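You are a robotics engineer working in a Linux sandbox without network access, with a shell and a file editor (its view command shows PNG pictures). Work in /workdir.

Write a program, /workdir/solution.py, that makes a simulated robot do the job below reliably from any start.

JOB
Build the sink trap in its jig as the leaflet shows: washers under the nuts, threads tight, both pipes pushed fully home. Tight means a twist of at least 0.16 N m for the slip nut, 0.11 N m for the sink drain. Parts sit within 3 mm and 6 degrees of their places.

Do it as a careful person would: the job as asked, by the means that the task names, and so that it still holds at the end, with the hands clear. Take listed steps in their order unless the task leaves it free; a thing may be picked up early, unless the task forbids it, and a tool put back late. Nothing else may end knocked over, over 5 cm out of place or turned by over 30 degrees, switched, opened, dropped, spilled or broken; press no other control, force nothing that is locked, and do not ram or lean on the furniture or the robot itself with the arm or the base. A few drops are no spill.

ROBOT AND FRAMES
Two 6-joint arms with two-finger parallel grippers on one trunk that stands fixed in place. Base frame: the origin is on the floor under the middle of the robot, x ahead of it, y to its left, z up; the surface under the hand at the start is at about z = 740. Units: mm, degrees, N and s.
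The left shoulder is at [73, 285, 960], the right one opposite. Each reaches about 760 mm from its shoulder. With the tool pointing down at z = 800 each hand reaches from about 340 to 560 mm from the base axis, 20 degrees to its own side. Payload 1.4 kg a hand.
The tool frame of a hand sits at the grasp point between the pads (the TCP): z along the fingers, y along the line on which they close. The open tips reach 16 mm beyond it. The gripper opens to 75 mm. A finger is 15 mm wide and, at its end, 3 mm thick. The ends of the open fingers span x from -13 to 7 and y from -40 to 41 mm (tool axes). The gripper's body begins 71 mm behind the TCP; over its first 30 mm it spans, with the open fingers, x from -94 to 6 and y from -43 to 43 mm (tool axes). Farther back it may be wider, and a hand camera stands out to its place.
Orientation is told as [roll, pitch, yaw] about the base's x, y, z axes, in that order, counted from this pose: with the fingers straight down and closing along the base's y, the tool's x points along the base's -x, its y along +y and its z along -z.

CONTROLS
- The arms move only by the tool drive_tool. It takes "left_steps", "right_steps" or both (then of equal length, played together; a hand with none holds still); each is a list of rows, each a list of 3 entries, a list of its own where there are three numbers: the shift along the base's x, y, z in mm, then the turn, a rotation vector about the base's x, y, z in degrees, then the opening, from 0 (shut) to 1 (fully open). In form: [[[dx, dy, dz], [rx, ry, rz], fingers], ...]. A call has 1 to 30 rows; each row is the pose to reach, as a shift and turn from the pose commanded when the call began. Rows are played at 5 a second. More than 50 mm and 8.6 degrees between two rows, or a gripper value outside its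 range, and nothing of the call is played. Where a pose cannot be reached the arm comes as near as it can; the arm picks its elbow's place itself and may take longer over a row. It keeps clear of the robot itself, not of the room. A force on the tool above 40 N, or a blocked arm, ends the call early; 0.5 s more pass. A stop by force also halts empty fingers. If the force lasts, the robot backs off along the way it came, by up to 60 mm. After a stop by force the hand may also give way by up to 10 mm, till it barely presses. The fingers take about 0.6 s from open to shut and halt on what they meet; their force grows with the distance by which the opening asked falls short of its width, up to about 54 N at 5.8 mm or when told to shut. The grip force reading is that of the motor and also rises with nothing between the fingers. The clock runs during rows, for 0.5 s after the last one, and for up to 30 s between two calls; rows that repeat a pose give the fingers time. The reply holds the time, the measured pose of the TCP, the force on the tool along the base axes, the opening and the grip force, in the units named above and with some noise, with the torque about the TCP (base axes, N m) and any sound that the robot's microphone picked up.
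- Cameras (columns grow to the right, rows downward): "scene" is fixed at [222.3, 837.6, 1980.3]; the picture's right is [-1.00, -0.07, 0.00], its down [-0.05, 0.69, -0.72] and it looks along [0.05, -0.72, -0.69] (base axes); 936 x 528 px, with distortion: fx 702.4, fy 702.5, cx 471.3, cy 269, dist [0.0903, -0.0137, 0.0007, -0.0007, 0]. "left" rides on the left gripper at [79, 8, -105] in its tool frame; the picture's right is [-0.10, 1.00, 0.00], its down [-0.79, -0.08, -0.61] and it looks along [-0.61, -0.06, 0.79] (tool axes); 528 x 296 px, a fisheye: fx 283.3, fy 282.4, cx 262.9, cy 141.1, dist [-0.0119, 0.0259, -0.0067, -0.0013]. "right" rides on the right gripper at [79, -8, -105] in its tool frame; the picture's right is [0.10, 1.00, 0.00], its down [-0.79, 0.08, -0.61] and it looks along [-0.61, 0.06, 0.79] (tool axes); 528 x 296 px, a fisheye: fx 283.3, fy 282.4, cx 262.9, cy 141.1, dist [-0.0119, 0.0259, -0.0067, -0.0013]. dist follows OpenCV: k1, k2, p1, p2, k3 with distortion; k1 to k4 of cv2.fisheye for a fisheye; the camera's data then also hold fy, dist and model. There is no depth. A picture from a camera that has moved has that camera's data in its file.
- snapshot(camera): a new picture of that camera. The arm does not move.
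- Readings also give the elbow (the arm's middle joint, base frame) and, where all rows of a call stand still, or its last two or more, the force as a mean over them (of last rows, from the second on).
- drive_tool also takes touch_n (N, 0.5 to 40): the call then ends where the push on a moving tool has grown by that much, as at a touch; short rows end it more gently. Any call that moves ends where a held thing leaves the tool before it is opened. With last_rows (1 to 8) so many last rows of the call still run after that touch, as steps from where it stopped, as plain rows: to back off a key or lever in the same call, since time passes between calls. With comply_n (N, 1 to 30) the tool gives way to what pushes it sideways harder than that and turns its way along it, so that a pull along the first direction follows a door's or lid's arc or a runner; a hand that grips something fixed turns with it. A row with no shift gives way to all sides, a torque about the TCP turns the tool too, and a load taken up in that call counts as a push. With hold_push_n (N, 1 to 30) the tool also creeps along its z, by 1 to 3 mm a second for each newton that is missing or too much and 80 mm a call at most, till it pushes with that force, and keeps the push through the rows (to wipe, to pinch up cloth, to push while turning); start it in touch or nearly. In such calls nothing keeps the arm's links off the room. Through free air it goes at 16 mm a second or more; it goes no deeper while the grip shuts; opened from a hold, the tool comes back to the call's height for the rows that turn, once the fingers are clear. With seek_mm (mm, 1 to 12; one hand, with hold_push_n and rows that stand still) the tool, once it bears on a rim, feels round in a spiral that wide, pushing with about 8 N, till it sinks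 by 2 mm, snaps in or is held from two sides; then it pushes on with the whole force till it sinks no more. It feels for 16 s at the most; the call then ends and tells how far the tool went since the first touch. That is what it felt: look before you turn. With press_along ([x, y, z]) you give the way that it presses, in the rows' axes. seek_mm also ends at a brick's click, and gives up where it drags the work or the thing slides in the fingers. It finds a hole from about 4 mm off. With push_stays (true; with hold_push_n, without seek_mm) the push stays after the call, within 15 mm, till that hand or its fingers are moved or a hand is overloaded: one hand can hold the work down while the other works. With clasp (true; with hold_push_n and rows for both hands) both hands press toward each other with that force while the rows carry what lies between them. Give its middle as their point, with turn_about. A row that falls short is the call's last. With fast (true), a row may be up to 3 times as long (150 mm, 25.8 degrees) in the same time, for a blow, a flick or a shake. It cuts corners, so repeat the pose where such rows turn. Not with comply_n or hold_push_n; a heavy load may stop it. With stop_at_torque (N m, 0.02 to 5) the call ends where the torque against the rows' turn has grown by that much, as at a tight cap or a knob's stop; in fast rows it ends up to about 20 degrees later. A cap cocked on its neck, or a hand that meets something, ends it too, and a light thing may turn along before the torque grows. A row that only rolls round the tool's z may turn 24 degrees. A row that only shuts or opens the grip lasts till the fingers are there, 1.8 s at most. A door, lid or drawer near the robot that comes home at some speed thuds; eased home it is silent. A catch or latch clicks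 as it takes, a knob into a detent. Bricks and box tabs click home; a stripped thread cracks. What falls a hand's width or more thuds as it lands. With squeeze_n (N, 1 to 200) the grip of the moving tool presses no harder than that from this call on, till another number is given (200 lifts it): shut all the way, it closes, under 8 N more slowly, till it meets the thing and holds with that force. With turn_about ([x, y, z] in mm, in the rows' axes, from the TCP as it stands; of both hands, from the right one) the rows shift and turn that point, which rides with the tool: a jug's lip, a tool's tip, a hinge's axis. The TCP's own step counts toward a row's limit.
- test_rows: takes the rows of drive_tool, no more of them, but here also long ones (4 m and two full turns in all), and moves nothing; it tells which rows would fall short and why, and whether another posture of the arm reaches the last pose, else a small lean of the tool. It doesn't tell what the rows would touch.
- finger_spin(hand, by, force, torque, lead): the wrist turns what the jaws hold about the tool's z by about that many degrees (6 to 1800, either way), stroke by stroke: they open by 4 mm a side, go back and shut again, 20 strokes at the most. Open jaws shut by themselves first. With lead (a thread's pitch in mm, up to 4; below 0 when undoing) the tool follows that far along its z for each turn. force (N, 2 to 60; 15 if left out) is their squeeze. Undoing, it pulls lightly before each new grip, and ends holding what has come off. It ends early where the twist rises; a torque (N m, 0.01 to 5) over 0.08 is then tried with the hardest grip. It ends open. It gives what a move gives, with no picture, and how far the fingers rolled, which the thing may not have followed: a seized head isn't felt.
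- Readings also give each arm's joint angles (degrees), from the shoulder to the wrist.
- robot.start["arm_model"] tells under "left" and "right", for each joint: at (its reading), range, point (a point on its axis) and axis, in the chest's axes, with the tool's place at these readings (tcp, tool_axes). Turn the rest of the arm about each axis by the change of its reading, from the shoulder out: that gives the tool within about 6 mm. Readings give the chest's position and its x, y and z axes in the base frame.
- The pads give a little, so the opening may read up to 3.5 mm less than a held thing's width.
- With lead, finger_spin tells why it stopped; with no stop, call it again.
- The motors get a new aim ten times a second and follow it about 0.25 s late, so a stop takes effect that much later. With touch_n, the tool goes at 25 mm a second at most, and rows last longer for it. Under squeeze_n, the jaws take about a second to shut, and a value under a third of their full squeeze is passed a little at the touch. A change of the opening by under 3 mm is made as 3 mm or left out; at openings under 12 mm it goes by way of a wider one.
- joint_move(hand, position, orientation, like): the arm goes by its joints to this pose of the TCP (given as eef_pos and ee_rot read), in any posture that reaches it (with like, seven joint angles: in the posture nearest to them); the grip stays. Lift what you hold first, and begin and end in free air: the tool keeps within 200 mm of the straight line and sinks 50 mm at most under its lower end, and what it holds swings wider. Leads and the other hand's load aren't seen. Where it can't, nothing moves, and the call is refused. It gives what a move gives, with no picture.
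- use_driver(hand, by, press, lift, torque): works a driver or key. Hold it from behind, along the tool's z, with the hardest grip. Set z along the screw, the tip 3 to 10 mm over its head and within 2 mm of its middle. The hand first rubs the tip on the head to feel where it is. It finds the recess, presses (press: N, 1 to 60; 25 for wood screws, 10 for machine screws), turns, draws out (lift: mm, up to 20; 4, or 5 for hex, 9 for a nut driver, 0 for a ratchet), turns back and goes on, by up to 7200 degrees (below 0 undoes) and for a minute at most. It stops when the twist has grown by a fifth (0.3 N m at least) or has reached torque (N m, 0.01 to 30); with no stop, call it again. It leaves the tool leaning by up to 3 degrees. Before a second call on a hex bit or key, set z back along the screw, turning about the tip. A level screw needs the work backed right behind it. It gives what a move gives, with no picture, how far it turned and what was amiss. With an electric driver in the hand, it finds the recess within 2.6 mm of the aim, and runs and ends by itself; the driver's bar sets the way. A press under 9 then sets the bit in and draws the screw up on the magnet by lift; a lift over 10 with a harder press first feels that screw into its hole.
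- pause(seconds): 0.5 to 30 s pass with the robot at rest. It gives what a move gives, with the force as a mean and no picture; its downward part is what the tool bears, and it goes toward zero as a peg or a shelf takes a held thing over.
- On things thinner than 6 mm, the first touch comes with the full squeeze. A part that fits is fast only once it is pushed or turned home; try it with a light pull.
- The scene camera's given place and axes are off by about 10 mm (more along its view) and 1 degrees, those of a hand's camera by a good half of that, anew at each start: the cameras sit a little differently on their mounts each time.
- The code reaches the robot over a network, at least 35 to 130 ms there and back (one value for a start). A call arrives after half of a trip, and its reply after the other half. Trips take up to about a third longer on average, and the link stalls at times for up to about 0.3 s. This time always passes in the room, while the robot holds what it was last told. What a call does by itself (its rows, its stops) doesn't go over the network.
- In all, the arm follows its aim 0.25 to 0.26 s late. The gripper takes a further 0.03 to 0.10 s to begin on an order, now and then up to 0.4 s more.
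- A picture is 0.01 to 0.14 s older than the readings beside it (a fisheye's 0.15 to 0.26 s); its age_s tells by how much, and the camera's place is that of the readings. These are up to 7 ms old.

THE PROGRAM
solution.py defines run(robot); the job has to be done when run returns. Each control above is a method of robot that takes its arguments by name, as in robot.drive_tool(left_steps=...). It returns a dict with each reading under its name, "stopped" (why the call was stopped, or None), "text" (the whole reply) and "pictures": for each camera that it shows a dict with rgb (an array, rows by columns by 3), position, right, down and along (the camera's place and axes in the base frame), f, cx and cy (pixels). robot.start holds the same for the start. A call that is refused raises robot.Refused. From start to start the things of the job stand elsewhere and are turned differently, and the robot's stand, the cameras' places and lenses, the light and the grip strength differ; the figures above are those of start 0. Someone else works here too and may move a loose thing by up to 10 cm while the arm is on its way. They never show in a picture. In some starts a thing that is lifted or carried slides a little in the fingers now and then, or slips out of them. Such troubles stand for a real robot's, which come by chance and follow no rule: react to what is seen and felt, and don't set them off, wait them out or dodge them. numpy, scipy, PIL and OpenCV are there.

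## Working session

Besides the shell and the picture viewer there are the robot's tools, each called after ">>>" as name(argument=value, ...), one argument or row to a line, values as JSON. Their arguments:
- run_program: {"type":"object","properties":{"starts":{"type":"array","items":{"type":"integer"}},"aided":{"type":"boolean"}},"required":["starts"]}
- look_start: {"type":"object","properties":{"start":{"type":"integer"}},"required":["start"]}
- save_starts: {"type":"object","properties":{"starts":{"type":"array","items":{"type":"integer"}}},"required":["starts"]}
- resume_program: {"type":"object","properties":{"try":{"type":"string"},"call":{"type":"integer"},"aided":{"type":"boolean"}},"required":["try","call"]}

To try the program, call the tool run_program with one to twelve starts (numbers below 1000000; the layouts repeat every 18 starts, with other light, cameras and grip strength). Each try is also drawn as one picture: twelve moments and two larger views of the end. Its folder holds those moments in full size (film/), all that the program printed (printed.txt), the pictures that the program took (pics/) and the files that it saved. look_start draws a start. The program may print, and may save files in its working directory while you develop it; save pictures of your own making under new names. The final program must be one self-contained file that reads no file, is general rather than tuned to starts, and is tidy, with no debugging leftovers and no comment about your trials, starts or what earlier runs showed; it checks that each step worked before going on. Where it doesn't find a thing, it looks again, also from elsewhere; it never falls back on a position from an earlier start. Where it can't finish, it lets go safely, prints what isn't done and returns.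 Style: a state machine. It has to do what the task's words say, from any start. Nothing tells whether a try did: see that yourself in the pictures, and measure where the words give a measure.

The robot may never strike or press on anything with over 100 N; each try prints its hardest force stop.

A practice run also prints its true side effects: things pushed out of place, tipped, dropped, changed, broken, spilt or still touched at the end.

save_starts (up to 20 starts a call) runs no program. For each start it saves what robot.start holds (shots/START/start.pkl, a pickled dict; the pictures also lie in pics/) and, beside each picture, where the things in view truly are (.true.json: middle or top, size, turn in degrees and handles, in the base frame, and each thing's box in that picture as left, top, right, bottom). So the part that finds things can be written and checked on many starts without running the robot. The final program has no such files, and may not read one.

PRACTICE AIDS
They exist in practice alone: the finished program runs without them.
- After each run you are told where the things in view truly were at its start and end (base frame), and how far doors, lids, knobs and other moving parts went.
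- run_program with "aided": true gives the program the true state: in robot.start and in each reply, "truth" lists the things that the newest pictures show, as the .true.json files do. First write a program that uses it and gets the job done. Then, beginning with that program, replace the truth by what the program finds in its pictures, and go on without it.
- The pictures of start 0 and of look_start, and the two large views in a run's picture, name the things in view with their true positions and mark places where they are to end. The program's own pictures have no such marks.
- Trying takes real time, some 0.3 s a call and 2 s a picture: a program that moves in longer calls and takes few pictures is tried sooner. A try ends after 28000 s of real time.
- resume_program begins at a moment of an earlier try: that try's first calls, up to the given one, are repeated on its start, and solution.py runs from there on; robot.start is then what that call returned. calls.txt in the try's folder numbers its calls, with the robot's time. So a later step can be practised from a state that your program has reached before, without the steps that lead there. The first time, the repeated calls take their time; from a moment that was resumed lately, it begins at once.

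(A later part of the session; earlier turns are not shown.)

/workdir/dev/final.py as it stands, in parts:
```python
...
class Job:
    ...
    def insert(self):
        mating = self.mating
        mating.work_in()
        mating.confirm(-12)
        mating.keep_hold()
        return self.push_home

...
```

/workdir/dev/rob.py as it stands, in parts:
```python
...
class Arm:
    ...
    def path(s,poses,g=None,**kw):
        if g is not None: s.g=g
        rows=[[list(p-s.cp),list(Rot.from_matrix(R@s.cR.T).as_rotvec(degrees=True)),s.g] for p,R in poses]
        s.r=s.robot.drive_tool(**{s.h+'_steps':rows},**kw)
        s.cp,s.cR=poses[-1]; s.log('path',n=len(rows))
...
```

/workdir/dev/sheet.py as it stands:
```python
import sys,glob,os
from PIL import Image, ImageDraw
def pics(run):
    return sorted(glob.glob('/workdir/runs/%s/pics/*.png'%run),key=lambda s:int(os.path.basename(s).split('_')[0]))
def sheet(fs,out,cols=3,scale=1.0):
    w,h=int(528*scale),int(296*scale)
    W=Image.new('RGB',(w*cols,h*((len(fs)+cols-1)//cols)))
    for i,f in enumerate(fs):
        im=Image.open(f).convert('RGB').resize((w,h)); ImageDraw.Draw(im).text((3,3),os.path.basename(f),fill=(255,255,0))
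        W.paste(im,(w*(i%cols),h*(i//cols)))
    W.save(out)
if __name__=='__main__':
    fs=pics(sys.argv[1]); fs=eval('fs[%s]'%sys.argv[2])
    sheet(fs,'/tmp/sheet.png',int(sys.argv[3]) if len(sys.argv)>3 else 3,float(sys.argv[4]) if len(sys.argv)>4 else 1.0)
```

```bash
cd /workdir; cat dev/ck.py; cat dev/core.py; nproc; grep -E "STATE (inspect|stand_upright|swing_back|shift_flange|finish)|^[0-9]+ lean|EXAMINED|^[0-9]+ flange|slid " runs/077_start18[2-6]/log.txt | awk '/STATE inspect strainer/{p=1} /STATE finish/{p=0} p' | cut -c14-150 | grep -v STATE | head -150
```

```text
from core import *
import io,sys,core,traceback
SH={k:v for k,v in globals().items() if isinstance(v,Shape)}
class P(pickle.Pickler):
    def persistent_id(s,o):
        if o is s.robot: return 'robot'
        if isinstance(o,Shape): return next((k for k,v in SH.items() if v is o),None)
class Gone: pass
class U(pickle.Unpickler):
    def find_class(s,m,n):
        try: return super().find_class(m,n)
        except AttributeError: return Gone
    def persistent_load(s,k): return s.robot if k=='robot' else SH[k]
def save(o,robot,name):
    with open(name,'wb') as f: p=P(f); p.robot=robot; p.dump(o)
def restore(name,robot=None):
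    with open(name,'rb') as f: u=U(f); u.robot=robot; return u.load()
class Proxy:
    def __init__(s,robot,n=0): s.r,s.n,s.start,s.Refused,s.last,s.truth=robot,n,robot.start,robot.Refused,robot.start,None
    def __getattr__(s,k):
        def f(**a):
            s.n+=1; r=getattr(s.r,k)(**a)
            if k!='snapshot': s.last=r
            if r.get('truth'): s.truth=r['truth']
            if r.get('stopped'): log('STOPPED',k,r['stopped'])
            for key in r:
                if 'out of reach' in key: log('REACH',key,r[key])
                if 'sound' in key.lower() or 'heard' in key.lower(): log('SOUND',key,r[key])
            return r
        return f
R=[None]
def log(*a):
    with open('log.txt','a') as f: print('%d'%(R[0].n if R[0] else 0),*[round(float(x),2) if isinstance(x,(float,np.floating)) else x for x in a],file=f)
def desc(m):
    if m.kind=='pass': return 'pass>%s z%d'%(m.arm.name[0],apply(m.grip,PAD)[2])
    return '%s %s z%d t%d j3=%d o%d'%(m.kind,m.arm.name[0],apply(m.grip,PAD)[2],angle_between(m.tool[:3,2],-UP),m.arm.links.joints(m.tool)[2],m.opening-m.width)+' above'*bool(m.from_above)
def n_gauge(g,pic,outs,poses,x):
    log('#gauge',g.arm.name[0],' '.join('%s %.2f/%d'%(t.name.split()[-1],s,o.count) for (t,s),o in zip(g.support.items(),outs)),'drift',x[:6].round(1),*[w for t,v in zip(g.doubts,x[6:].reshape(-1,6)) for w in (t.name.split()[-1],v.round(1))])
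    os.makedirs('g',exist_ok=True); c=copy.copy(pic); c.arm=None
    with open('g/%d.pkl'%(R[0].n if R[0] else 0),'wb') as f: pickle.dump((c,[(t.name,T) for t,T in zip(g.support,poses)]),f)
    cv2.imwrite('g/%d.jpg'%(R[0].n if R[0] else 0),draw(pic,list(zip(outs,poses)),3,box=((263,120),300,230))[...,::-1])
def n_spotted(p,s,T,pic):
    log('  spotted',p.name,s,difference(p.pose@shift(p.shape.middle),T@shift(p.shape.middle)).round(1))
    os.makedirs('g',exist_ok=True); c=copy.copy(pic); c.arm=None; U=inv(pic.pose)@T
    with open('g/%d.pkl'%R[0].n,'wb') as f: pickle.dump((c,[('before',inv(pic.pose)@p.pose),(p.name,U)]),f)
    cv2.imwrite('g/%d.jpg'%R[0].n,draw(pic,[(Outline(pic,p.shape,U),U)],3,box=((263,120),300,230))[...,::-1])
NOTES.update(gauge=n_gauge,reached=lambda a,left,d:log('  reached',left,d.round(1)),closed=lambda a,w:log('  closed',a.opening,w,R[0].last[a.name+'_grip_force']),
    spotted=n_spotted,plan=lambda p,ms:log('PLAN',p.name,' | '.join(map(desc,ms)) if ms else None),log=log)
def checkpoint(job,state):
    keep=job.bench.pictures; job.bench.pictures=keep if state=='take_stock' else []
    save((job,state),R[0],'ck_%d_%s.pkl'%(R[0].n,state)); job.bench.pictures=keep
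def begin(robot,ck=None):
    """ck: (try, call)"""
    if ck is None or 'time' not in robot.start or robot.start['time']==0:
        R[0]=Proxy(robot); job=Job(R[0]); return job,job.survey
    R[0]=Proxy(robot,ck[1]); f=sorted(glob.glob('/workdir/runs/%s*/ck_%d_*.pkl'%ck),key=os.path.getmtime)[-1 if len(ck)<3 else ck[2]]
    job,state=restore(f,R[0]); refresh(job,robot); return job,getattr(job,state,None)
def machine(job,state,until=lambda job,state:False):
    while state:
        checkpoint(job,state.__name__); log('STATE',state.__name__,job.part.name if job.part else '','t=%.0f cpu=%.0f'%(R[0].last.get('time',0),time.process_time()))
        if until(job,state.__name__): return state
        try: state=state()
        except Trouble as e: log('TROUBLE',e); return None
        except Exception: log('CRASH',traceback.format_exc(-3)); return None

def refresh(job,robot):
    """bring a checkpoint up to the present code"""
    b=job.bench; new=Job(Proxy(robot)); nb=new.bench
    for o,n in [(job,new),(b,nb)]+list(zip(b.arms,nb.arms)):
        for k,v in n.__dict__.items(): o.__dict__.setdefault(k,v)
    for o in b.parts:
        if 'pose' in o.__dict__: o.local=o.__dict__.pop('pose'); o.was=o.fitted; o.fitted=False
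    for o in b.parts:
        if o.__dict__.pop('was',False): o.mark(True,o.local)
    m=dict(zip([nb.jig]+nb.parts,[b.jig]+b.parts))
    for o,n in zip(b.parts,nb.parts):
        for k,v in n.__dict__.items():
            if k not in ('pose','local','fitted') and not (k in KEEP and k in o.__dict__): o.__dict__[k]=m.get(v,v) if isinstance(v,Thing) else v
KEEP=('base','done','fast','last_seen','play')
def n_lag(a,slid):
    with open('lag.txt','a') as f: print(a.side,a.held.weight if a.held else -1,*a.q.round(2),*(a.way*slid),*(a.command-a.q).round(2),file=f)
NOTES.update(lag=n_lag,rolled=lambda t,a,b,r:t or log('  ROLLED',a,b,r))
def n_mate(m,what):
    a=m.arm; log('  ',what,'depth %.1f side %.1f tilt %.1f'%m.offset(),'F',a.force.round(0),'roll %.1f'%m.bench.parts[0].deviation()[4])
NOTES.update(mate=n_mate,path=lambda a,p,room,slope:slope<.15 and log('  path',a.name,len(p),room,slope))
def fit_state(part):
    return as_nudge(inv(likeness(part,part.goal(),part.pose))@part.pose).round(1)

def wrench(a,point,way=0.):
    """force and torque that the tool exerts, from the leads"""
    J=a.links.jacobian(a.joints(),point); A=np.hstack([np.degrees(J[:3].T)/1000,J[3:].T])
    return np.linalg.solve(A,STIFFNESS*(a.command-a.q-a.balance(a.q)-way*a.band(a.q)))

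def tru(part):
    """true centre, yaw, tilt of the nearest thing of this name; and the believed one"""
    key=part.name.split()[-1]; c=[t for t in (R[0].truth or []) if t['name'].split()[-1]==key]
    if not c: return 'unseen'
    ref=apply(part.goal(),part.shape.middle) if isinstance(part,Part) else part.middle
    t=min(c,key=lambda t:norm(np.array(t['centre'])-ref)); return '%s %s y%d t%d'%(key,' '.join('%d'%x for x in t['centre']),t['yaw'],t['tilt'])
def lead_read(a):
    r=R[0].last; J=a.links.jacobian(a.q,a.links.tool(a.q)[:3,3])
    return -(np.degrees(np.array(r[a.name+'_contact_force'])@J[:3])/1000+np.array(r[a.name+'_torque'])@J[3:])/STIFFNESS

NOTES.update(released=lambda m,s:log('  released',s,fit_state(m.part),tru(m.part)))
def auto(robot,run):
    """the checkpoint of that run whose time is the robot's"""
    t=robot.start.get('time',0); best=None
    for d in glob.glob('/workdir/runs/%s*'%run):
        if not os.path.exists(d+'/calls.txt') or os.path.abspath(d)==os.getcwd(): continue
        for l in open(d+'/calls.txt'):
            w=l.split()
            if len(w)>2 and w[0].isdigit() and abs(float(w[1])-t)<.3 and glob.glob('%s/ck_%s_*'%(d,w[0])): best=(os.path.basename(d),int(w[0]))
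    return best

class Halt(BaseException): pass
UNTIL=[None]
def n_state(job,state):
    name=state.__name__; checkpoint(job,name)
    log('STATE',name,job.part.name if job.part else '','t=%.0f cpu=%.0f'%(R[0].last.get('time',0),time.process_time()))
    if UNTIL[0] and UNTIL[0](job,name): raise Halt
def n_stock(b):
    log('STOCK',' '.join('%s:%s'%(p.name.split()[-1][:5],'?' if p.pose is None else '%d,%d,%d/%d'%(*p.middle,angle_between(p.pose[:3,2],UP))) for p in [b.board]+b.parts if not getattr(p,'fitted',0)))
NOTES.update(state=n_state,stock=n_stock,watched=lambda p,n:log('#watched',n,fit_state(p)),
    examined=lambda p:log('EXAMINED',p.name,'%.1f %.1f %.1f'%p.misfit(),'bend',fit_state(p.base if 0 else next(q for q in [p,getattr(p,'base',0),getattr(p.base,'base',0),getattr(getattr(p.base,'base',0),'base',0)] if q.name=='trap bend')),tru(p)))
def drive(robot,ck=None,until=None,state=None,prepare=None):
    job,first=begin(robot,ck); UNTIL[0]=until
    if prepare: prepare(job)
    try: job.run(getattr(job,state) if state else first)
    except Halt: log('HALT')
    except Exception: log('CRASH',traceback.format_exc(-4))
    return job
Arm.force=property(lambda a:np.array(R[0].last[a.name+'_contact_force'],float))
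import glob,os,pickle,json,time
for _f in sorted(glob.glob('/workdir/src/*.py')): exec(compile(open(_f).read(),_f,'exec'))
from lib import grid,show,zoom
np.set_printoptions(precision=2,suppress=True,linewidth=200)
def draw(pic,items,k=2,gain=1.,box=None,flip=True):
    """items: (outline, T) or (uv array, colour)"""
    im=cv2.resize(pic.rgb,None,fx=k,fy=k,interpolation=cv2.INTER_CUBIC)
    im=(255*np.clip(im/255.*gain,0,1)**.75).astype(np.uint8)
    for it in items:
        if isinstance(it[0],Outline):
            o,T=it
            if o.count<8: continue
            o.seek(T,2); e,w=o.errors(T,1.5); pts=zip(o.uv,[(0,255,0) if g else (255,0,0) for g in (abs(e)<1.2)&(w>.1)])
        else: pts=[(u,it[1]) for u in it[0]]
        for u,c in pts: cv2.circle(im,tuple(int(round(((a+.5)*k-.5)*16)) for a in u),14 if k>2 else 10,c,-1,cv2.LINE_AA,4)
    if box is not None:
        (cx,cy),w,h=box; x0=int(np.clip(cx-w/2,0,pic.width-w)); y0=int(np.clip(cy-h/2,0,pic.height-h)); im=im[y0*k:(y0+h)*k,x0*k:(x0+w)*k]
    return np.ascontiguousarray(im[::-1,::-1]) if flip and pic.fisheye else im
from scipy.spatial import cKDTree
def refine_dims(make,D,views,free,its=4,prior=(20,20,20,5,5,5),reach=2.5,sd=2.,others=None,spacing=2.):
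    """views: list of [pic,T]; T updated in place"""
    for it in range(its):
        sh=make(**D); sh2=[make(**{**D,k:D[k]+.1}) for k in free]
        H=np.eye(len(free))/sd**2; g=np.zeros(len(free)); sup=[]; es=[]
        for v in views:
            p,U=v[:2]; ot=v[2] if len(v)>2 else ()
            o=Outline(p,sh,U,ot,spacing=spacing)
            if o.count<10: continue
            x,_=fit(lambda x:[U@nudge(x)],[o],prior,(reach,2)); U=v[1]=U@nudge(x)
            o=Outline(p,sh,U,ot,spacing=spacing); sup.append(o.support(U)); o.seek(U,reach); e,w=o.errors(U,reach*.4); es.append(e[w>.3])
            eye=inv(U)[:3,3]; uv=p.project(apply(U,o.points))
            dn=lambda Q:np.sum((p.project(apply(U,Q))-uv)*o.normal,1)
            Jp=np.stack([dn(apply(nudge(1e-3*a),o.points))*1e3 for a in np.eye(6)],1); Jd=[]
            for s2 in sh2:
                Q,A=s2.edges(eye,.25); d,i=cKDTree(np.hstack([Q,A*3])).query(np.hstack([o.points,o.along*3]))
                dd=Q[i]-o.points; dd-=o.along*np.sum(dd*o.along,1)[:,None]
                Jd.append(np.where(d<.6,dn(o.points+dd),0)/.1)
            Jd=np.stack(Jd,1); A=Jp.T@(Jp*w[:,None])+np.diag(1/np.square(prior)); B=Jp.T@(Jd*w[:,None]); K=np.linalg.solve(A,B)
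            H+=Jd.T@(Jd*w[:,None])-B.T@K; g+=Jd.T@(e*w)-K.T@(Jp.T@(e*w))
        dx=-np.linalg.solve(H,g)
        for k,d in zip(free,dx): D[k]=round(float(D[k]+np.clip(d*1.3,-1,1)),2)
        print('support %.3f rms %.3f'%(np.mean(sup),np.concatenate(es).std()),{k:D[k] for k in free})
    print('sd',dict(zip(free,np.sqrt(np.diag(np.linalg.inv(H))).round(2).tolist())))
    return D
NOTES={}
def note(kind,*a):
    if kind in NOTES: NOTES[kind](*a)
def wrap(angle): return (angle+180.)%360.-180.
2
t182/log.txt:1358 EXAMINED wall arm -0.1 0.1 0.7 bend [-2.   1.2  0.1  1.7  1.7 -0.4] arm 508 -37 876 y-90 t2
t182/log.txt:1363 EXAMINED trap bend 0.1 0.7 2.5 bend [-2.4  1.2 -0.1  1.6  1.9 -0.4] bend 510 75 817 y-90 t2
t182/log.txt:1363 lean [-2.12  1.65]
t182/log.txt:1388 EXAMINED wall arm -0.0 0.1 0.8 bend [ 0.4  1.4  0.   1.6 -0.7 -0.3] arm 508 -33 881 y-90 t2
t182/log.txt:1395 EXAMINED trap bend 0.0 0.9 1.8 bend [-0.2  1.1 -0.   1.7 -0.5 -0.3] bend 510 75 817 y-90 t2
t182/log.txt:1395 lean [0.23 1.71]
t182/log.txt:1419 EXAMINED wall arm -0.0 0.1 0.7 bend [-0.8 -0.4  0.1 -0.6  0.4 -0.2] arm 511 -35 879 y-90 t1
t182/log.txt:1425 EXAMINED trap bend -0.1 0.1 0.8 bend [-0.5 -0.6  0.1 -0.6  0.4 -0.2] bend 510 74 817 y-90 t1
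t182/log.txt:1425 lean [-0.68 -0.61]
t182/log.txt:1448 EXAMINED wall arm -0.0 0.1 0.8 bend [-0.1 -0.1  0.2 -0.4 -0.7 -0.2] arm 511 -33 882 y-90 t1
t182/log.txt:1454 EXAMINED trap bend -0.1 0.6 0.8 bend [ 0.1 -0.6  0.1 -0.5 -0.7 -0.1] bend 510 75 817 y-90 t1
t182/log.txt:1458 flange 1.2 1.2 0.71 0.39
t182/log.txt:1462 flange 1.6 1.6 0.7 0.34
t182/log.txt:1462 EXAMINED wall flange 1.6 1.6 0.0 bend [ 0.4 -0.1  0.  -0.3 -0.4 -0. ] flange 511 -82 911 y-179 t91
t182/log.txt:1473 slid -2.1 -2.09
t182/log.txt:1479 flange 0.4 0.4 0.76 0.35
t182/log.txt:1482 flange -0.0 0.4 0.69 0.33
t182/log.txt:1482 EXAMINED wall flange 0.4 1.6 0.0 bend [ 0.3 -0.5  0.1 -0.3 -0.4 -0.5] flange 509 -83 911 y180 t91
t182/log.txt:1486 EXAMINED wall arm -0.1 0.1 0.9 bend [ 0.1 -0.4  0.1 -0.3 -0.3 -0.3] arm 509 -33 882 y-91 t1
t182/log.txt:1491 EXAMINED trap bend 0.0 0.4 1.0 bend [ 0.4 -0.9 -0.  -0.6 -0.6 -0.5] bend 510 75 817 y-90 t1
t182/log.txt:1494 flange 0.4 0.4 0.62 0.4
t182/log.txt:1496 flange 0.4 0.4 0.68 0.35
t182/log.txt:1496 EXAMINED wall flange 0.4 1.6 0.0 bend [ 0.6 -0.3  0.  -0.3 -0.6 -0.5] flange 509 -83 911 y180 t91
t183/log.txt:1398 EXAMINED wall arm -0.5 0.3 1.0 bend [ 3.2  1.1 -0.2  1.2 -3.2 -0.2] arm 507 -80 887 y-91 t4
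t183/log.txt:1403 EXAMINED trap bend 0.3 0.5 4.1 bend [ 4.2  0.8 -0.1  1.2 -3.9 -0.4] bend 510 25 817 y-90 t4
t183/log.txt:1403 lean [3.64 1.23]
t183/log.txt:1432 EXAMINED wall arm -0.4 0.3 0.9 bend [-0.2  1.  -0.4  1.4  0.3 -0.1] arm 507 -85 880 y-91 t1
t183/log.txt:1436 EXAMINED trap bend 0.4 0.4 1.5 bend [ 0.1  1.2 -0.4  1.5  0.1 -0.2] bend 510 25 817 y-90 t1
t183/log.txt:1436 lean [-0.34  1.47]
t183/log.txt:1460 EXAMINED wall arm -0.3 0.3 1.0 bend [-0.3  0.4 -0.4 -0.1  0.3  0. ] arm 510 -85 880 y-91 t0
t183/log.txt:1464 EXAMINED trap bend 0.5 0.5 0.3 bend [-0.1  0.6 -0.5  0.   0.3  0.1] bend 510 25 817 y-90 t0
t183/log.txt:1467 flange 4.0 4.0 0.74 0.35
t183/log.txt:1469 flange 2.8 3.6 0.66 0.37
t183/log.txt:1469 EXAMINED wall flange 3.6 1.6 0.0 bend [-0.4  1.  -0.5  0.3  0.4 -0. ] flange 509 -132 908 y0 t90
t183/log.txt:1485 slid -4.1 -4.02
t183/log.txt:1491 flange -0.4 -0.4 0.81 0.38
t183/log.txt:1494 flange -0.8 -0.4 0.7 0.37
t183/log.txt:1494 EXAMINED wall flange -0.4 1.6 0.0 bend [-0.5  0.2 -0.4  0.2  0.6  0.2] flange 510 -136 908 y0 t90
t183/log.txt:1498 EXAMINED wall arm -0.4 0.3 0.7 bend [-0.1  0.3 -0.4  0.1  0.4 -0.1] arm 510 -85 880 y-90 t0
t183/log.txt:1503 EXAMINED trap bend 0.3 0.3 0.3 bend [ 0.   0.1 -0.3  0.1  0.3  0. ] bend 510 25 817 y-90 t0
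t183/log.txt:1506 flange -0.4 -0.4 0.78 0.36
t183/log.txt:1508 flange 0.4 -0.4 0.69 0.33
t183/log.txt:1508 EXAMINED wall flange -0.4 1.6 0.0 bend [-0.2  0.9 -0.4  0.7  0.5  0.6] flange 510 -136 908 y0 t90
t184/log.txt:1328 EXAMINED wall arm -0.4 0.2 0.8 bend [ 2.2  1.8 -0.2  2.2 -2.2 -0. ] arm 508 -32 884 y-90 t3
t184/log.txt:1334 EXAMINED trap bend 0.2 0.7 2.9 bend [ 1.8  1.3 -0.1  2.  -2.  -0.1] bend 510 75 817 y-90 t3
t184/log.txt:1334 lean [1.79 1.99]
t184/log.txt:1360 EXAMINED wall arm -0.4 0.2 0.8 bend [ 0.5  1.3 -0.   1.9 -0.4 -0. ] arm 508 -34 881 y-90 t2
t184/log.txt:1364 EXAMINED trap bend 0.0 0.8 1.6 bend [ 0.8  0.9  0.   1.5 -0.4 -0. ] bend 510 75 817 y-90 t2
t184/log.txt:1364 lean [0.18 1.5 ]
t184/log.txt:1387 EXAMINED wall arm -0.4 0.2 0.9 bend [ 0.5  0.4 -0.   0.3 -0.6 -0.3] arm 511 -34 881 y-90 t1
t184/log.txt:1392 EXAMINED trap bend 0.0 0.2 0.5 bend [ 0.6  0.1 -0.   0.  -0.5 -0.2] bend 510 75 817 y-90 t1
t184/log.txt:1396 flange 3.6 3.6 0.57 0.32
t184/log.txt:1401 flange 4.0 4.0 0.57 0.3
t184/log.txt:1401 EXAMINED wall flange 4.0 1.6 0.0 bend [ 0.7  0.6  0.   0.3 -0.2 -0.1] flange 511 -80 910 y-177 t91
t184/log.txt:1424 slid -4.5 -3.79
t184/log.txt:1430 flange 1.2 1.2 0.85 0.43
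t184/log.txt:1433 flange 1.6 1.2 0.68 0.36
t184/log.txt:1433 EXAMINED wall flange 1.2 1.6 0.0 bend [ 0.9 -0.3  0.1 -0.2 -0.3  0.5] flange 512 -84 910 y-176 t91
t184/log.txt:1437 EXAMINED wall arm -0.2 0.2 0.7 bend [ 1.1 -0.4  0.2 -0.2 -0.5  0.2] arm 512 -34 881 y-89 t1
t184/log.txt:1441 EXAMINED trap bend -0.1 0.8 0.7 bend [ 1.  -0.8  0.1 -0.4 -0.3  0.5] bend 510 75 817 y-90 t1
t184/log.txt:1444 flange 0.8 0.8 0.79 0.36
t184/log.txt:1447 flange 0.4 0.8 0.72 0.34
t184/log.txt:1447 EXAMINED wall flange 0.8 1.6 0.0 bend [ 1.4 -0.5 -0.  -0.2 -0.6  0.4] flange 512 -84 910 y-176 t91
t185/log.txt:1972 EXAMINED wall arm -0.3 0.1 1.0 bend [-2.2  1.9 -0.3  2.1  1.7  0.2] arm 557 -86 876 y-91 t2
t185/log.txt:1976 EXAMINED trap bend 0.5 0.8 2.7 bend [-2.4  1.4 -0.4  1.9  1.8  0.7] bend 560 25 817 y-90 t2
t185/log.txt:1976 lean [-2.06  1.86]
t185/log.txt:2000 EXAMINED wall arm -0.2 0.1 1.0 bend [ 0.2  1.8 -0.4  2.  -0.8  0.3] arm 557 -84 881 y-91 t2
t185/log.txt:2005 EXAMINED trap bend 0.5 0.3 1.9 bend [ 0.8  1.4 -0.4  1.7 -0.8  0.3] bend 560 25 817 y-90 t2
t185/log.txt:2005 lean [0.58 1.74]
t185/log.txt:2027 EXAMINED wall arm -0.2 0.1 0.8 bend [-0.1 -0.4 -0.3 -0.5  0.2  0.3] arm 560 -85 879 y-91 t1
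t185/log.txt:2031 EXAMINED trap bend 0.3 0.6 1.1 bend [ 0.6 -1.  -0.3 -0.9 -0.   0.6] bend 560 24 817 y-90 t1
t185/log.txt:2031 lean [-0.24 -0.92]
t185/log.txt:2056 EXAMINED wall arm -0.1 0.1 1.3 bend [ 0.9 -0.2 -0.4  0.1 -0.6 -0.1] arm 559 -85 879 y-91 t0
t185/log.txt:2060 EXAMINED trap bend 0.6 0.4 0.9 bend [-0.2 -1.  -0.6 -0.7  0.4  0.5] bend 560 24 817 y-90 t0
t185/log.txt:2063 flange 4.8 4.8 0.72 0.49
t185/log.txt:2065 flange 5.2 4.8 0.61 0.4
t185/log.txt:2065 EXAMINED wall flange 4.8 1.6 0.0 bend [ 0.2  0.1 -0.5  0.3  0.3  0.4] flange 558 -132 908 y-1 t90
t185/log.txt:2086 slid -5.3 -5.3
t185/log.txt:2092 flange -2.0 -2.0 0.67 0.35
t185/log.txt:2094 flange -1.6 -2.0 0.69 0.34
t185/log.txt:2094 EXAMINED wall flange -2.0 1.6 0.0 bend [-0.1  0.5 -0.3  0.4  0.5 -0.2] flange 557 -138 907 y-2 t90
t185/log.txt:2104 slid 2.5 2.76
t185/log.txt:2110 flange -0.0 -0.0 0.62 0.37
t185/log.txt:2112 flange 0.4 -0.0 0.6 0.38
t185/log.txt:2112 EXAMINED wall flange -0.0 1.6 0.0 bend [-0.2  0.6 -0.1  0.7  0.6 -0.3] flange 556 -137 907 y-1 t90
t185/log.txt:2116 EXAMINED wall arm -0.3 0.2 1.1 bend [-0.2  0.7  0.   0.6  0.8 -0.3] arm 558 -85 879 y-91 t0
t185/log.txt:2120 EXAMINED trap bend 0.0 0.8 0.6 bend [ 0.  -0.3 -0.   0.2  0.5 -0.3] bend 560 25 817 y-91 t0
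t185/log.txt:2120 lean [-0.77  0.21]
t185/log.txt:2147 EXAMINED wall arm -0.2 0.2 1.0 bend [ 1.3  0.3  0.   1.  -1.2 -0.3] arm 558 -83 882 y-91 t1
t185/log.txt:2151 EXAMINED trap bend -0.1 0.7 1.6 bend [ 1.2  0.1  0.1  0.8 -1.3 -0.4] bend 560 25 817 y-90 t1
t185/log.txt:2151 lean [1.05 0.75]
t185/log.txt:2175 EXAMINED wall arm -0.2 0.2 1.1 bend [ 0.8  0.4  0.2  0.9 -0.7 -0.4] arm 558 -84 881 y-91 t1
t185/log.txt:2180 EXAMINED trap bend -0.2 0.8 0.9 bend [ 0.9  0.   0.2  0.7 -0.5 -0.4] bend 560 25 817 y-91 t1
t185/log.txt:2183 flange -0.0 -0.0 0.62 0.39
t185/log.txt:2185 flange 0.4 -0.0 0.59 0.33
t185/log.txt:2185 EXAMINED wall flange -0.0 1.6 0.0 bend [ 1.4  0.5  0.2  0.6 -0.4 -0.2] flange 556 -135 910 y-2 t91
t186/log.txt:1324 EXAMINED wall arm 0.2 0.5 0.8 bend [-3.2  0.6 -0.   1.3  3.1 -0.2] arm 508 -138 874 y-90 t3
t186/log.txt:1328 EXAMINED trap bend 0.1 0.8 3.3 bend [-3.4  0.4 -0.   1.1  3.1 -0.2] bend 510 -25 817 y-90 t3
t186/log.txt:1328 lean [-3.34  1.14]
t186/log.txt:1351 EXAMINED wall arm 0.2 0.5 1.1 bend [-0.5  0.8  0.   1.5  0.6 -0.5] arm 508 -135 879 y-90 t1
t186/log.txt:1356 EXAMINED trap bend -0.1 0.8 1.7 bend [-0.2  0.8  0.1  1.6  0.2 -0.5] bend 510 -25 817 y-90 t1
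t186/log.txt:1356 lean [-0.47  1.62]
t186/log.txt:1385 EXAMINED wall arm 0.2 0.5 2.4 bend [ 0.2 -0.4  0.2 -0.1  0.5 -0.2] arm 511 -135 879 y-90 t1
t186/log.txt:1389 EXAMINED trap bend -0.0 0.5 0.7 bend [-0.3 -0.7  0.  -0.4  0.6 -0.3] bend 510 -25 817 y-90 t1
t186/log.txt:1409 EXAMINED wall arm 0.1 0.5 0.6 bend [-0.  -0.6  0.2 -0.5  0.7 -0.1] arm 511 -135 879 y-90 t1
t186/log.txt:1413 EXAMINED trap bend -0.2 0.5 0.8 bend [-0.  -1.2  0.2 -0.8  0.3 -0.1] bend 510 -25 817 y-90 t1
t186/log.txt:1415 flange -4.8 -4.8 0.6 0.37
t186/log.txt:1417 flange -4.8 -4.8 0.59 0.34
t186/log.txt:1417 EXAMINED wall flange -4.8 1.6 0.0 bend [ 0.1 -0.7  0.3 -0.4  0.7  0. ] flange 511 -191 907 y-177 t89
t186/log.txt:1441 slid 5.3 5.0
t186/log.txt:1447 flange -2.0 -2.0 0.83 0.43
t186/log.txt:1450 flange -2.0 -2.0 0.8 0.37
t186/log.txt:1450 EXAMINED wall flange -2.0 1.6 0.0 bend [ 0.3 -0.7  0.5 -0.5  0.6 -0. ] flange 513 -188 907 y-180 t90
t186/log.txt:1467 slid 2.5 2.68
t186/log.txt:1473 flange 0.8 0.8 0.63 0.51
t186/log.txt:1475 flange 0.4 0.8 0.67 0.39
t186/log.txt:1475 EXAMINED wall flange 0.8 1.6 0.0 bend [-0.  -1.3  0.4 -1.1  0.9 -0.2] flange 513 -186 907 y-179 t90
t186/log.txt:1479 EXAMINED wall arm -0.0 0.6 0.7 bend [-0.1 -1.5  0.5 -1.3  0.6 -0.4] arm 512 -135 879 y-90 t2
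t186/log.txt:1484 EXAMINED trap bend -0.4 0.7 1.6 bend [-0.2 -2.2  0.4 -1.5  0.4 -0.3] bend 510 -25 817 y-90 t2
t186/log.txt:1484 lean [-0.67 -1.47]
t186/log.txt:1511 EXAMINED wall arm -0.0 0.6 0.7 bend [-0.2 -0.4  0.5  0.4  0.7 -0.3] arm 509 -136 879 y-90 t1
t186/log.txt:1516 EXAMINED trap bend -0.1 0.8 0.8 bend [-0.6 -1.   0.1 -0.2  0.6 -0.5] bend 510 -25 817 y-90 t1
t186/log.txt:1516 lean [-0.89 -0.16]
t186/log.txt:1544 EXAMINED wall arm -0.0 0.5 0.9 bend [ 0.5 -0.9  0.2 -0.6 -0.4 -0.1] arm 511 -133 882 y-90 t1
t186/log.txt:1548 EXAMINED trap bend -0.1 0.9 1.3 bend [ 0.8 -1.5  0.1 -0.7 -1.  -0.3] bend 510 -25 817 y-90 t1
t186/log.txt:1551 flange 0.4 0.4 0.67 0.48
t186/log.txt:1553 flange 0.4 0.4 0.63 0.42
t186/log.txt:1553 EXAMINED wall flange 0.4 1.6 0.0 bend [ 1.  -0.7  0.1 -0.6 -0.6  0.1] flange 512 -183 911 y177 t91
```

```bash
cd /workdir; cat src/d_hand.py src/h_calibrate.py; sed -n 1,60p dev/plan0.py; grep -n "def viewpoints" -A22 src/j_space.py
```

```text
# ---------------------------------------------------------------- the gripper
# Finger points are (x, u, z) in the tool's frame, with u counted outward from the pad.

FULL_OPENING = 75.0
FINGER_TIP = [(-17.6, 0.5, 1.9), (-4.4, 0.1, 14.5), (7.4, 0.5, 16.0), (6.5, 3.0, 14.5), (6.65, 7.65, -12.5)]
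FINGER_EDGES = {-1: [(-46.6, 1.9, -35.6)] + FINGER_TIP + [(6.4, 23.7, -50.1), (3.8, 25.7, -63.0)],
                1: [(-55.2, 1.8, -46.2)] + FINGER_TIP + [(7.1, 24.7, -55.1), (6.8, 25.0, -62.0)]}
SLIDER_EDGES = ([(7.25, -8.0, -64.9), (7.25, -33.0, -64.9)], [(3.3, -35.3, -65.1), (1.5, -35.3, -71.7)])
FINGER_BALLS = np.array([  # x, u, z, radius
    (5.3, 1.6, 14.3, 1.7), (1.0, 1.6, 14.0, 1.7), (-3.2, 1.6, 13.3, 1.7),
    (4.8, 2.1, 9.5, 2.2), (-1.5, 2.1, 9.0, 2.2), (-7.5, 2.1, 8.0, 2.2),
    (4.3, 2.7, 3.0, 2.7), (-5.0, 2.7, 2.5, 2.7), (-14.0, 2.7, 1.5, 2.7),
    (3.6, 3.5, -5.0, 3.5), (-8.0, 3.5, -5.0, 3.5), (-19.0, 3.5, -5.5, 3.5),
    (2.5, 4.6, -15.0, 4.7), (-11.0, 4.6, -15.0, 4.7), (-25.0, 4.6, -15.0, 4.7),
    (0.5, 7.0, -27.0, 7.5), (-16.0, 7.0, -27.0, 7.5), (-32.0, 7.0, -27.0, 7.5),
    (-2.0, 10.5, -41.0, 10.5), (-21.0, 10.5, -41.0, 10.5), (-40.0, 10.5, -41.0, 10.5),
    (-3.0, 14.0, -57.0, 14.0), (-29.0, 14.0, -57.0, 14.0), (-55.0, 14.0, -57.0, 14.0), (-78.0, 13.0, -68.0, 15.0)])
BODY_BALLS = np.array([(x, y, -78.0, 17.0) for x in (-82, -56, -30, -4) for y in (-32, -11, 11, 32)]
                      + [(-44, 0, -105, 36), (-44, 0, -135, 36), (15, 0, -118, 15), (42, 0, -118, 14), (62, 0, -116, 14)])


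def finger_points(points, side, finger, opening):
    P = np.array(points, float)
    P[..., 1] = side * finger * (P[..., 1] + opening / 2)
    return P


def nominal_seat(side):
    """The hand camera's pose in the tool's frame, as designed."""
    return shift(79, -8 * side, -105) @ rot_z(90 - 5.6 * side) @ rot_x(-37.75)


def finger_shape(side, opening):
    lines = [finger_points(FINGER_EDGES[finger], side, finger, opening) for finger in (-1, 1)]
    lines += [finger_points(edge, side, -1, opening) for edge in SLIDER_EDGES]
    return Shape([Lines(*map(list, lines))], (0, 0, -20), 1.0)


def hand_blocks(side, opening):
    """Corners of convex blocks that cover what the hand's own camera sees of it."""
    blocks = [[(x, y, z) for x in (-94, 9) for y in (-47, 47) for z in (-71, -100)],
              finger_points([(x, u, z) for x in (-15, 7.5) for u in (-35.5, 25) for z in (-64.8, -80)], side, -1, opening),
              finger_points([(x, u, z) for x in (-94, -70) for u in (-35.5, 25) for z in (-64.8, -80)], side, 1, opening)]
    for finger, edge in FINGER_EDGES.items():
        blocks.append(finger_points(FINGER_TIP, side, finger, opening))
        upper = edge[:2] + edge[5:] + [(-70, 2, -63), (-70, 25, -63), (7, 25, -72), (7, 3, -63)]
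        blocks.append(finger_points(upper, side, finger, opening))
    return [np.array(block, float) for block in blocks]


@functools.lru_cache(maxsize=200)
def hand_balls(side, opening):
    """Balls (x, y, z, radius) that cover the gripper and its camera."""
    fingers = [finger_points(FINGER_BALLS, side, finger, opening) for finger in (-1, 1)]
    return np.vstack(fingers + [BODY_BALLS, [(83, -8 * side, -110, 24)]])


# ---------------------------------------------------------------- colours and calibration

HUES = np.array([(-0.24, -0.13), (0.0, 0.0), (0.24, -0.42), (0.33, -0.24), (-0.3, 0.28), (0.7, -0.1)], np.float32)


def colours(picture):
    """Each pixel's colour class, with the grey gripper as the white balance."""
    light = np.log(cv2.GaussianBlur(picture.rgb.astype(np.float32), (0, 0), 0.8) + 4)
    hue = np.dstack([light[..., 0] - light[..., 1], light[..., 2] - light[..., 1]])
    hue -= np.median(hue[picture.whole & ~picture.free], 0)
    kind = np.argmin(np.sum((hue[:, :, None] - HUES) ** 2, -1), -1).astype(np.uint8)
    table = light[..., 1][(kind == TABLE) & picture.free]
    light = light[..., 1] - np.median(table if len(table) > 500 else light[..., 1])
    timber = (kind == WOOD) | (kind == BROWN)
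    kind[timber] = np.where(light[timber] - 0.8 * (hue[..., 1][timber] + 0.33) > -0.15, WOOD, BROWN)
    kind[~picture.free] = UNKNOWN
    return kind


def seat_camera(arm, pictures):
    """Find how the camera sits on the hand from the edges of the open fingers, in the mean of several pictures."""
    mean = copy.copy(pictures[0])
    mean.rgb, mean.free = np.mean([p.rgb for p in pictures], 0), mean.whole
    nominal, fingers, found = nominal_seat(arm.side), finger_shape(arm.side, mean.opening), []
    spread = np.array([4, 4, 7, 0.35, 0.35, 0.35])
    for depth in (-14, -7, 0, 7, 14):
        start = inv(nominal @ shift(0, 0, depth))
        outline = Outline(mean, fingers, start)
        x = np.append(apply(inv(nominal), (0, 0, -10)) - apply(slid(outline, start, 32)[0], (0, 0, -10)), np.zeros(3))
        for stages in ((8, 5, 3), (2, 2)):
            outline = Outline(mean, fingers, inv(nominal @ nudge(x)))
            x, _ = fit(lambda x: [inv(nominal @ nudge(x))], [outline], spread, stages, x)
        found.append((outline.support(inv(nominal @ nudge(x))), nominal @ nudge(x)))
    support, arm.seat = max(found, key=lambda pair: pair[0])
    return support


class Sighting:
    """The jig's pose in one picture, with the weight that each direction of it deserves."""
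    ARM_NOISE = np.array([0.5, 0.5, 0.5, 0.12, 0.12, 0.12])

    def __init__(self, picture, T, information):
        self.arm, self.q, self.lead, self.T = picture.arm, picture.q, picture.lead, T
        self.gravity = self.arm.links.gravity(self.q)
        chain = np.stack([1e3 * as_nudge(inv(T) @ nudge(1e-3 * e) @ T) for e in np.eye(6)], 1)
        covariance = 2 * np.linalg.inv(information) + chain @ np.diag(self.ARM_NOISE ** 2) @ chain.T
        self.weights = np.linalg.cholesky(np.linalg.inv(covariance)).T


def sight_jig(picture, guesses, others=()):
    """Fit the jig from each guess of its pose in the camera's frame. Returns the best support and its sighting."""
    best = 0.0, None
    for T, stages in guesses:
        for reaches in stages:
            outline = Outline(picture, JIG, T, others)
            x, information = fit(lambda x: [T @ nudge(x)], [outline], [20, 20, 20, 5, 5, 5], reaches)
            T = T @ nudge(x)
        support = outline.support(T) * min(1.0, outline.count / 120)
        if support > best[0]:
            best = support, Sighting(picture, T, information)
    return best


def search_jig(picture):
    """Look for the jig round the largest brown patch that lies on the table."""
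    kind = colours(picture)
    labels, stats = cv2.connectedComponentsWithStats((kind == BROWN).astype(np.uint8))[1:3]
    for label in 1 + np.argsort(-stats[1:, cv2.CC_STAT_AREA])[:2]:
        patch = labels == label
        border = (cv2.dilate(patch.astype(np.uint8), np.ones((15, 15), np.uint8)) > 0) & ~patch
        if patch.sum() < 700 or np.mean(kind[border] == TABLE) < 0.25 or np.mean(picture.free[border]) < 0.75:
            continue
        middle = np.median(picture.on_level(np.argwhere(patch)[:, ::-1], TABLE_Z + 25), 0) - 25 * UP
        trials = []
        for yaw in heading(middle) - 90 + np.arange(-72, 73, 9):
            T = inv(picture.pose) @ shift(middle) @ rot_z(yaw)
            outline = Outline(picture, JIG, T, spacing=5)
            if outline.count > 30:
                T = slid(outline, T, 24)[0]
                trials.append((outline.match_at(T, np.zeros((1, 2)))[0], T))
        trials.sort(key=lambda pair: -pair[0])
        return sight_jig(picture, [(T, ((10, 8, 6), (5, 3, 2))) for _, T in trials[:3]])
    return 0.0, None


def calibrate(arms, sightings, jig):
    """Fit both arms' errors and the jig's pose to all sightings of the jig. Returns the jig's pose."""
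    groups = [[s for s in sightings if s.arm is arm] for arm in arms]
    stacks = [[np.array([getattr(s, key) for s in group]) for key in ('q', 'gravity', 'lead', 'T', 'weights')] for group in groups]
    level = shift(jig[0, 3], jig[1, 3], TABLE_Z) @ rot_z(heading(jig[:3, 0]))

    def misses(x):
        pose, rows = level @ shift(x[:3]) @ rot_z(x[3]), [x[:4] / [200, 200, 0.4, 30]]
        for arm, errors, (q, gravity, lead, T, weights) in zip(arms, x[4:].reshape(2, -1), stacks):
            rows.append(errors / ARM_ERROR_SPREAD)
            if len(q):
                camera = arm.links.tool(q + arm_bends(errors, gravity, lead)) @ arm.seat
                miss = (weights @ as_nudge(inv(camera @ T) @ pose)[..., None])[..., 0]
                rows.append((miss / (1 + np.sum(miss ** 2, 1, keepdims=True) / 40) ** 0.25).ravel())
        return np.concatenate(rows)

    x = least_squares(misses, np.concatenate([np.zeros(4)] + [arm.errors for arm in arms]), method='lm',
                      x_scale=np.concatenate([[5, 5, 0.4, 1], ARM_ERROR_SPREAD, ARM_ERROR_SPREAD]), ftol=1e-4).x
    for arm, errors in zip(arms, x[4:].reshape(2, -1)):
        arm.errors = errors
    return level @ shift(x[:3]) @ rot_z(x[3])
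from ck import *
class Mock:
    Refused=KeyError
    start=pickle.load(open('/workdir/shots/0/start.pkl','rb'))
def fresh(old):
    job=Job(Mock()); b=job.bench
    def pose(t): return t.__dict__.get('pose',t.__dict__.get('local'))
    for n in ('jig','leaflet','board','pegs'): getattr(b,n).pose=pose(getattr(old,n))
    for p,o in zip(b.parts,old.parts): p.pose=pose(o)
    b.pegs.pose=b.board.pose@rot_z(0 if b.board.pose[:3,0]@b.jig.pose[:3,0]>0 else 180)
    b.bare_spots=old.bare_spots
    for a in b.arms: a.q=a.command=PARKED.copy()
    return job
def load(s):
    f=glob.glob(f'/workdir/runs/*_start{s}/ck_*_choose.pkl')
    if int(s)>17: return fresh(restore(min(f,key=lambda n:(-int(n.split('/')[3][:3]),int(n.split('_')[-2]))))[0].bench)
    return fresh(restore(f'plan{s}.pkl'))
def show(p,r,t): print('  %-11s %.1fs'%(p.name,time.time()-t),p.middle.round(0),' | '.join(desc(m) for m in r) if r else '**** NONE')
def plan_all(job,quiet=False):
    b=job.bench; t=time.time(); job.foresee(); print('  in the way',[p.name for p in job.in_the_way],'%.1fs'%(time.time()-t),'jig',b.jig.middle.round(0))
    for p in job.in_the_way:
        if p is b.parts[0]: continue
        t=time.time(); r=find_route(b,p,True); show(p,r,t)
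        if r: p.pose=r[-1].tool@inv(r[-1].grip); print('      ->',p.middle.round(0))
    for p in b.parts:
        t=time.time(); r=find_route(b,p)
        if not(quiet and r): show(p,r,t)
        p.mark(True,p.goal()); p.done=True
if __name__=='__main__':
  for s in sys.argv[1:]: print(s); plan_all(load(s),int(s)>17)
141:def viewpoints(arm, target, near, far, dip, chance, count=2500):
142-    """True joint angles at which the camera sees a target `dip` degrees beyond the fingertips, and their ranges."""
143-    R = outward(heading(target - arm.links.base) + chance.uniform(-55, 55, count), chance.uniform(-25, 45, count),
144-                chance.uniform(-45, 45, count))
145-    ranges = chance.uniform(near, far, count)
146-    seen = apply(arm.seat @ rot_x(dip), ranges[:, None] * UP)
147-    Q = arm.links.joints(shift(target) @ R @ shift(-seen))
148-    usable = (joint_margin(Q) > 4) & (Q[:, 2] > STRETCHED)
149-    return Q[usable], ranges[usable]
```

```bash
cd /workdir; python - <<'E'
import sys; sys.path.insert(0,'dev')
from sheet import *
sheet(pics('079_start216')[-70:],'/tmp/sheet.png',10,0.3)
E
```

```text
(no output)
```

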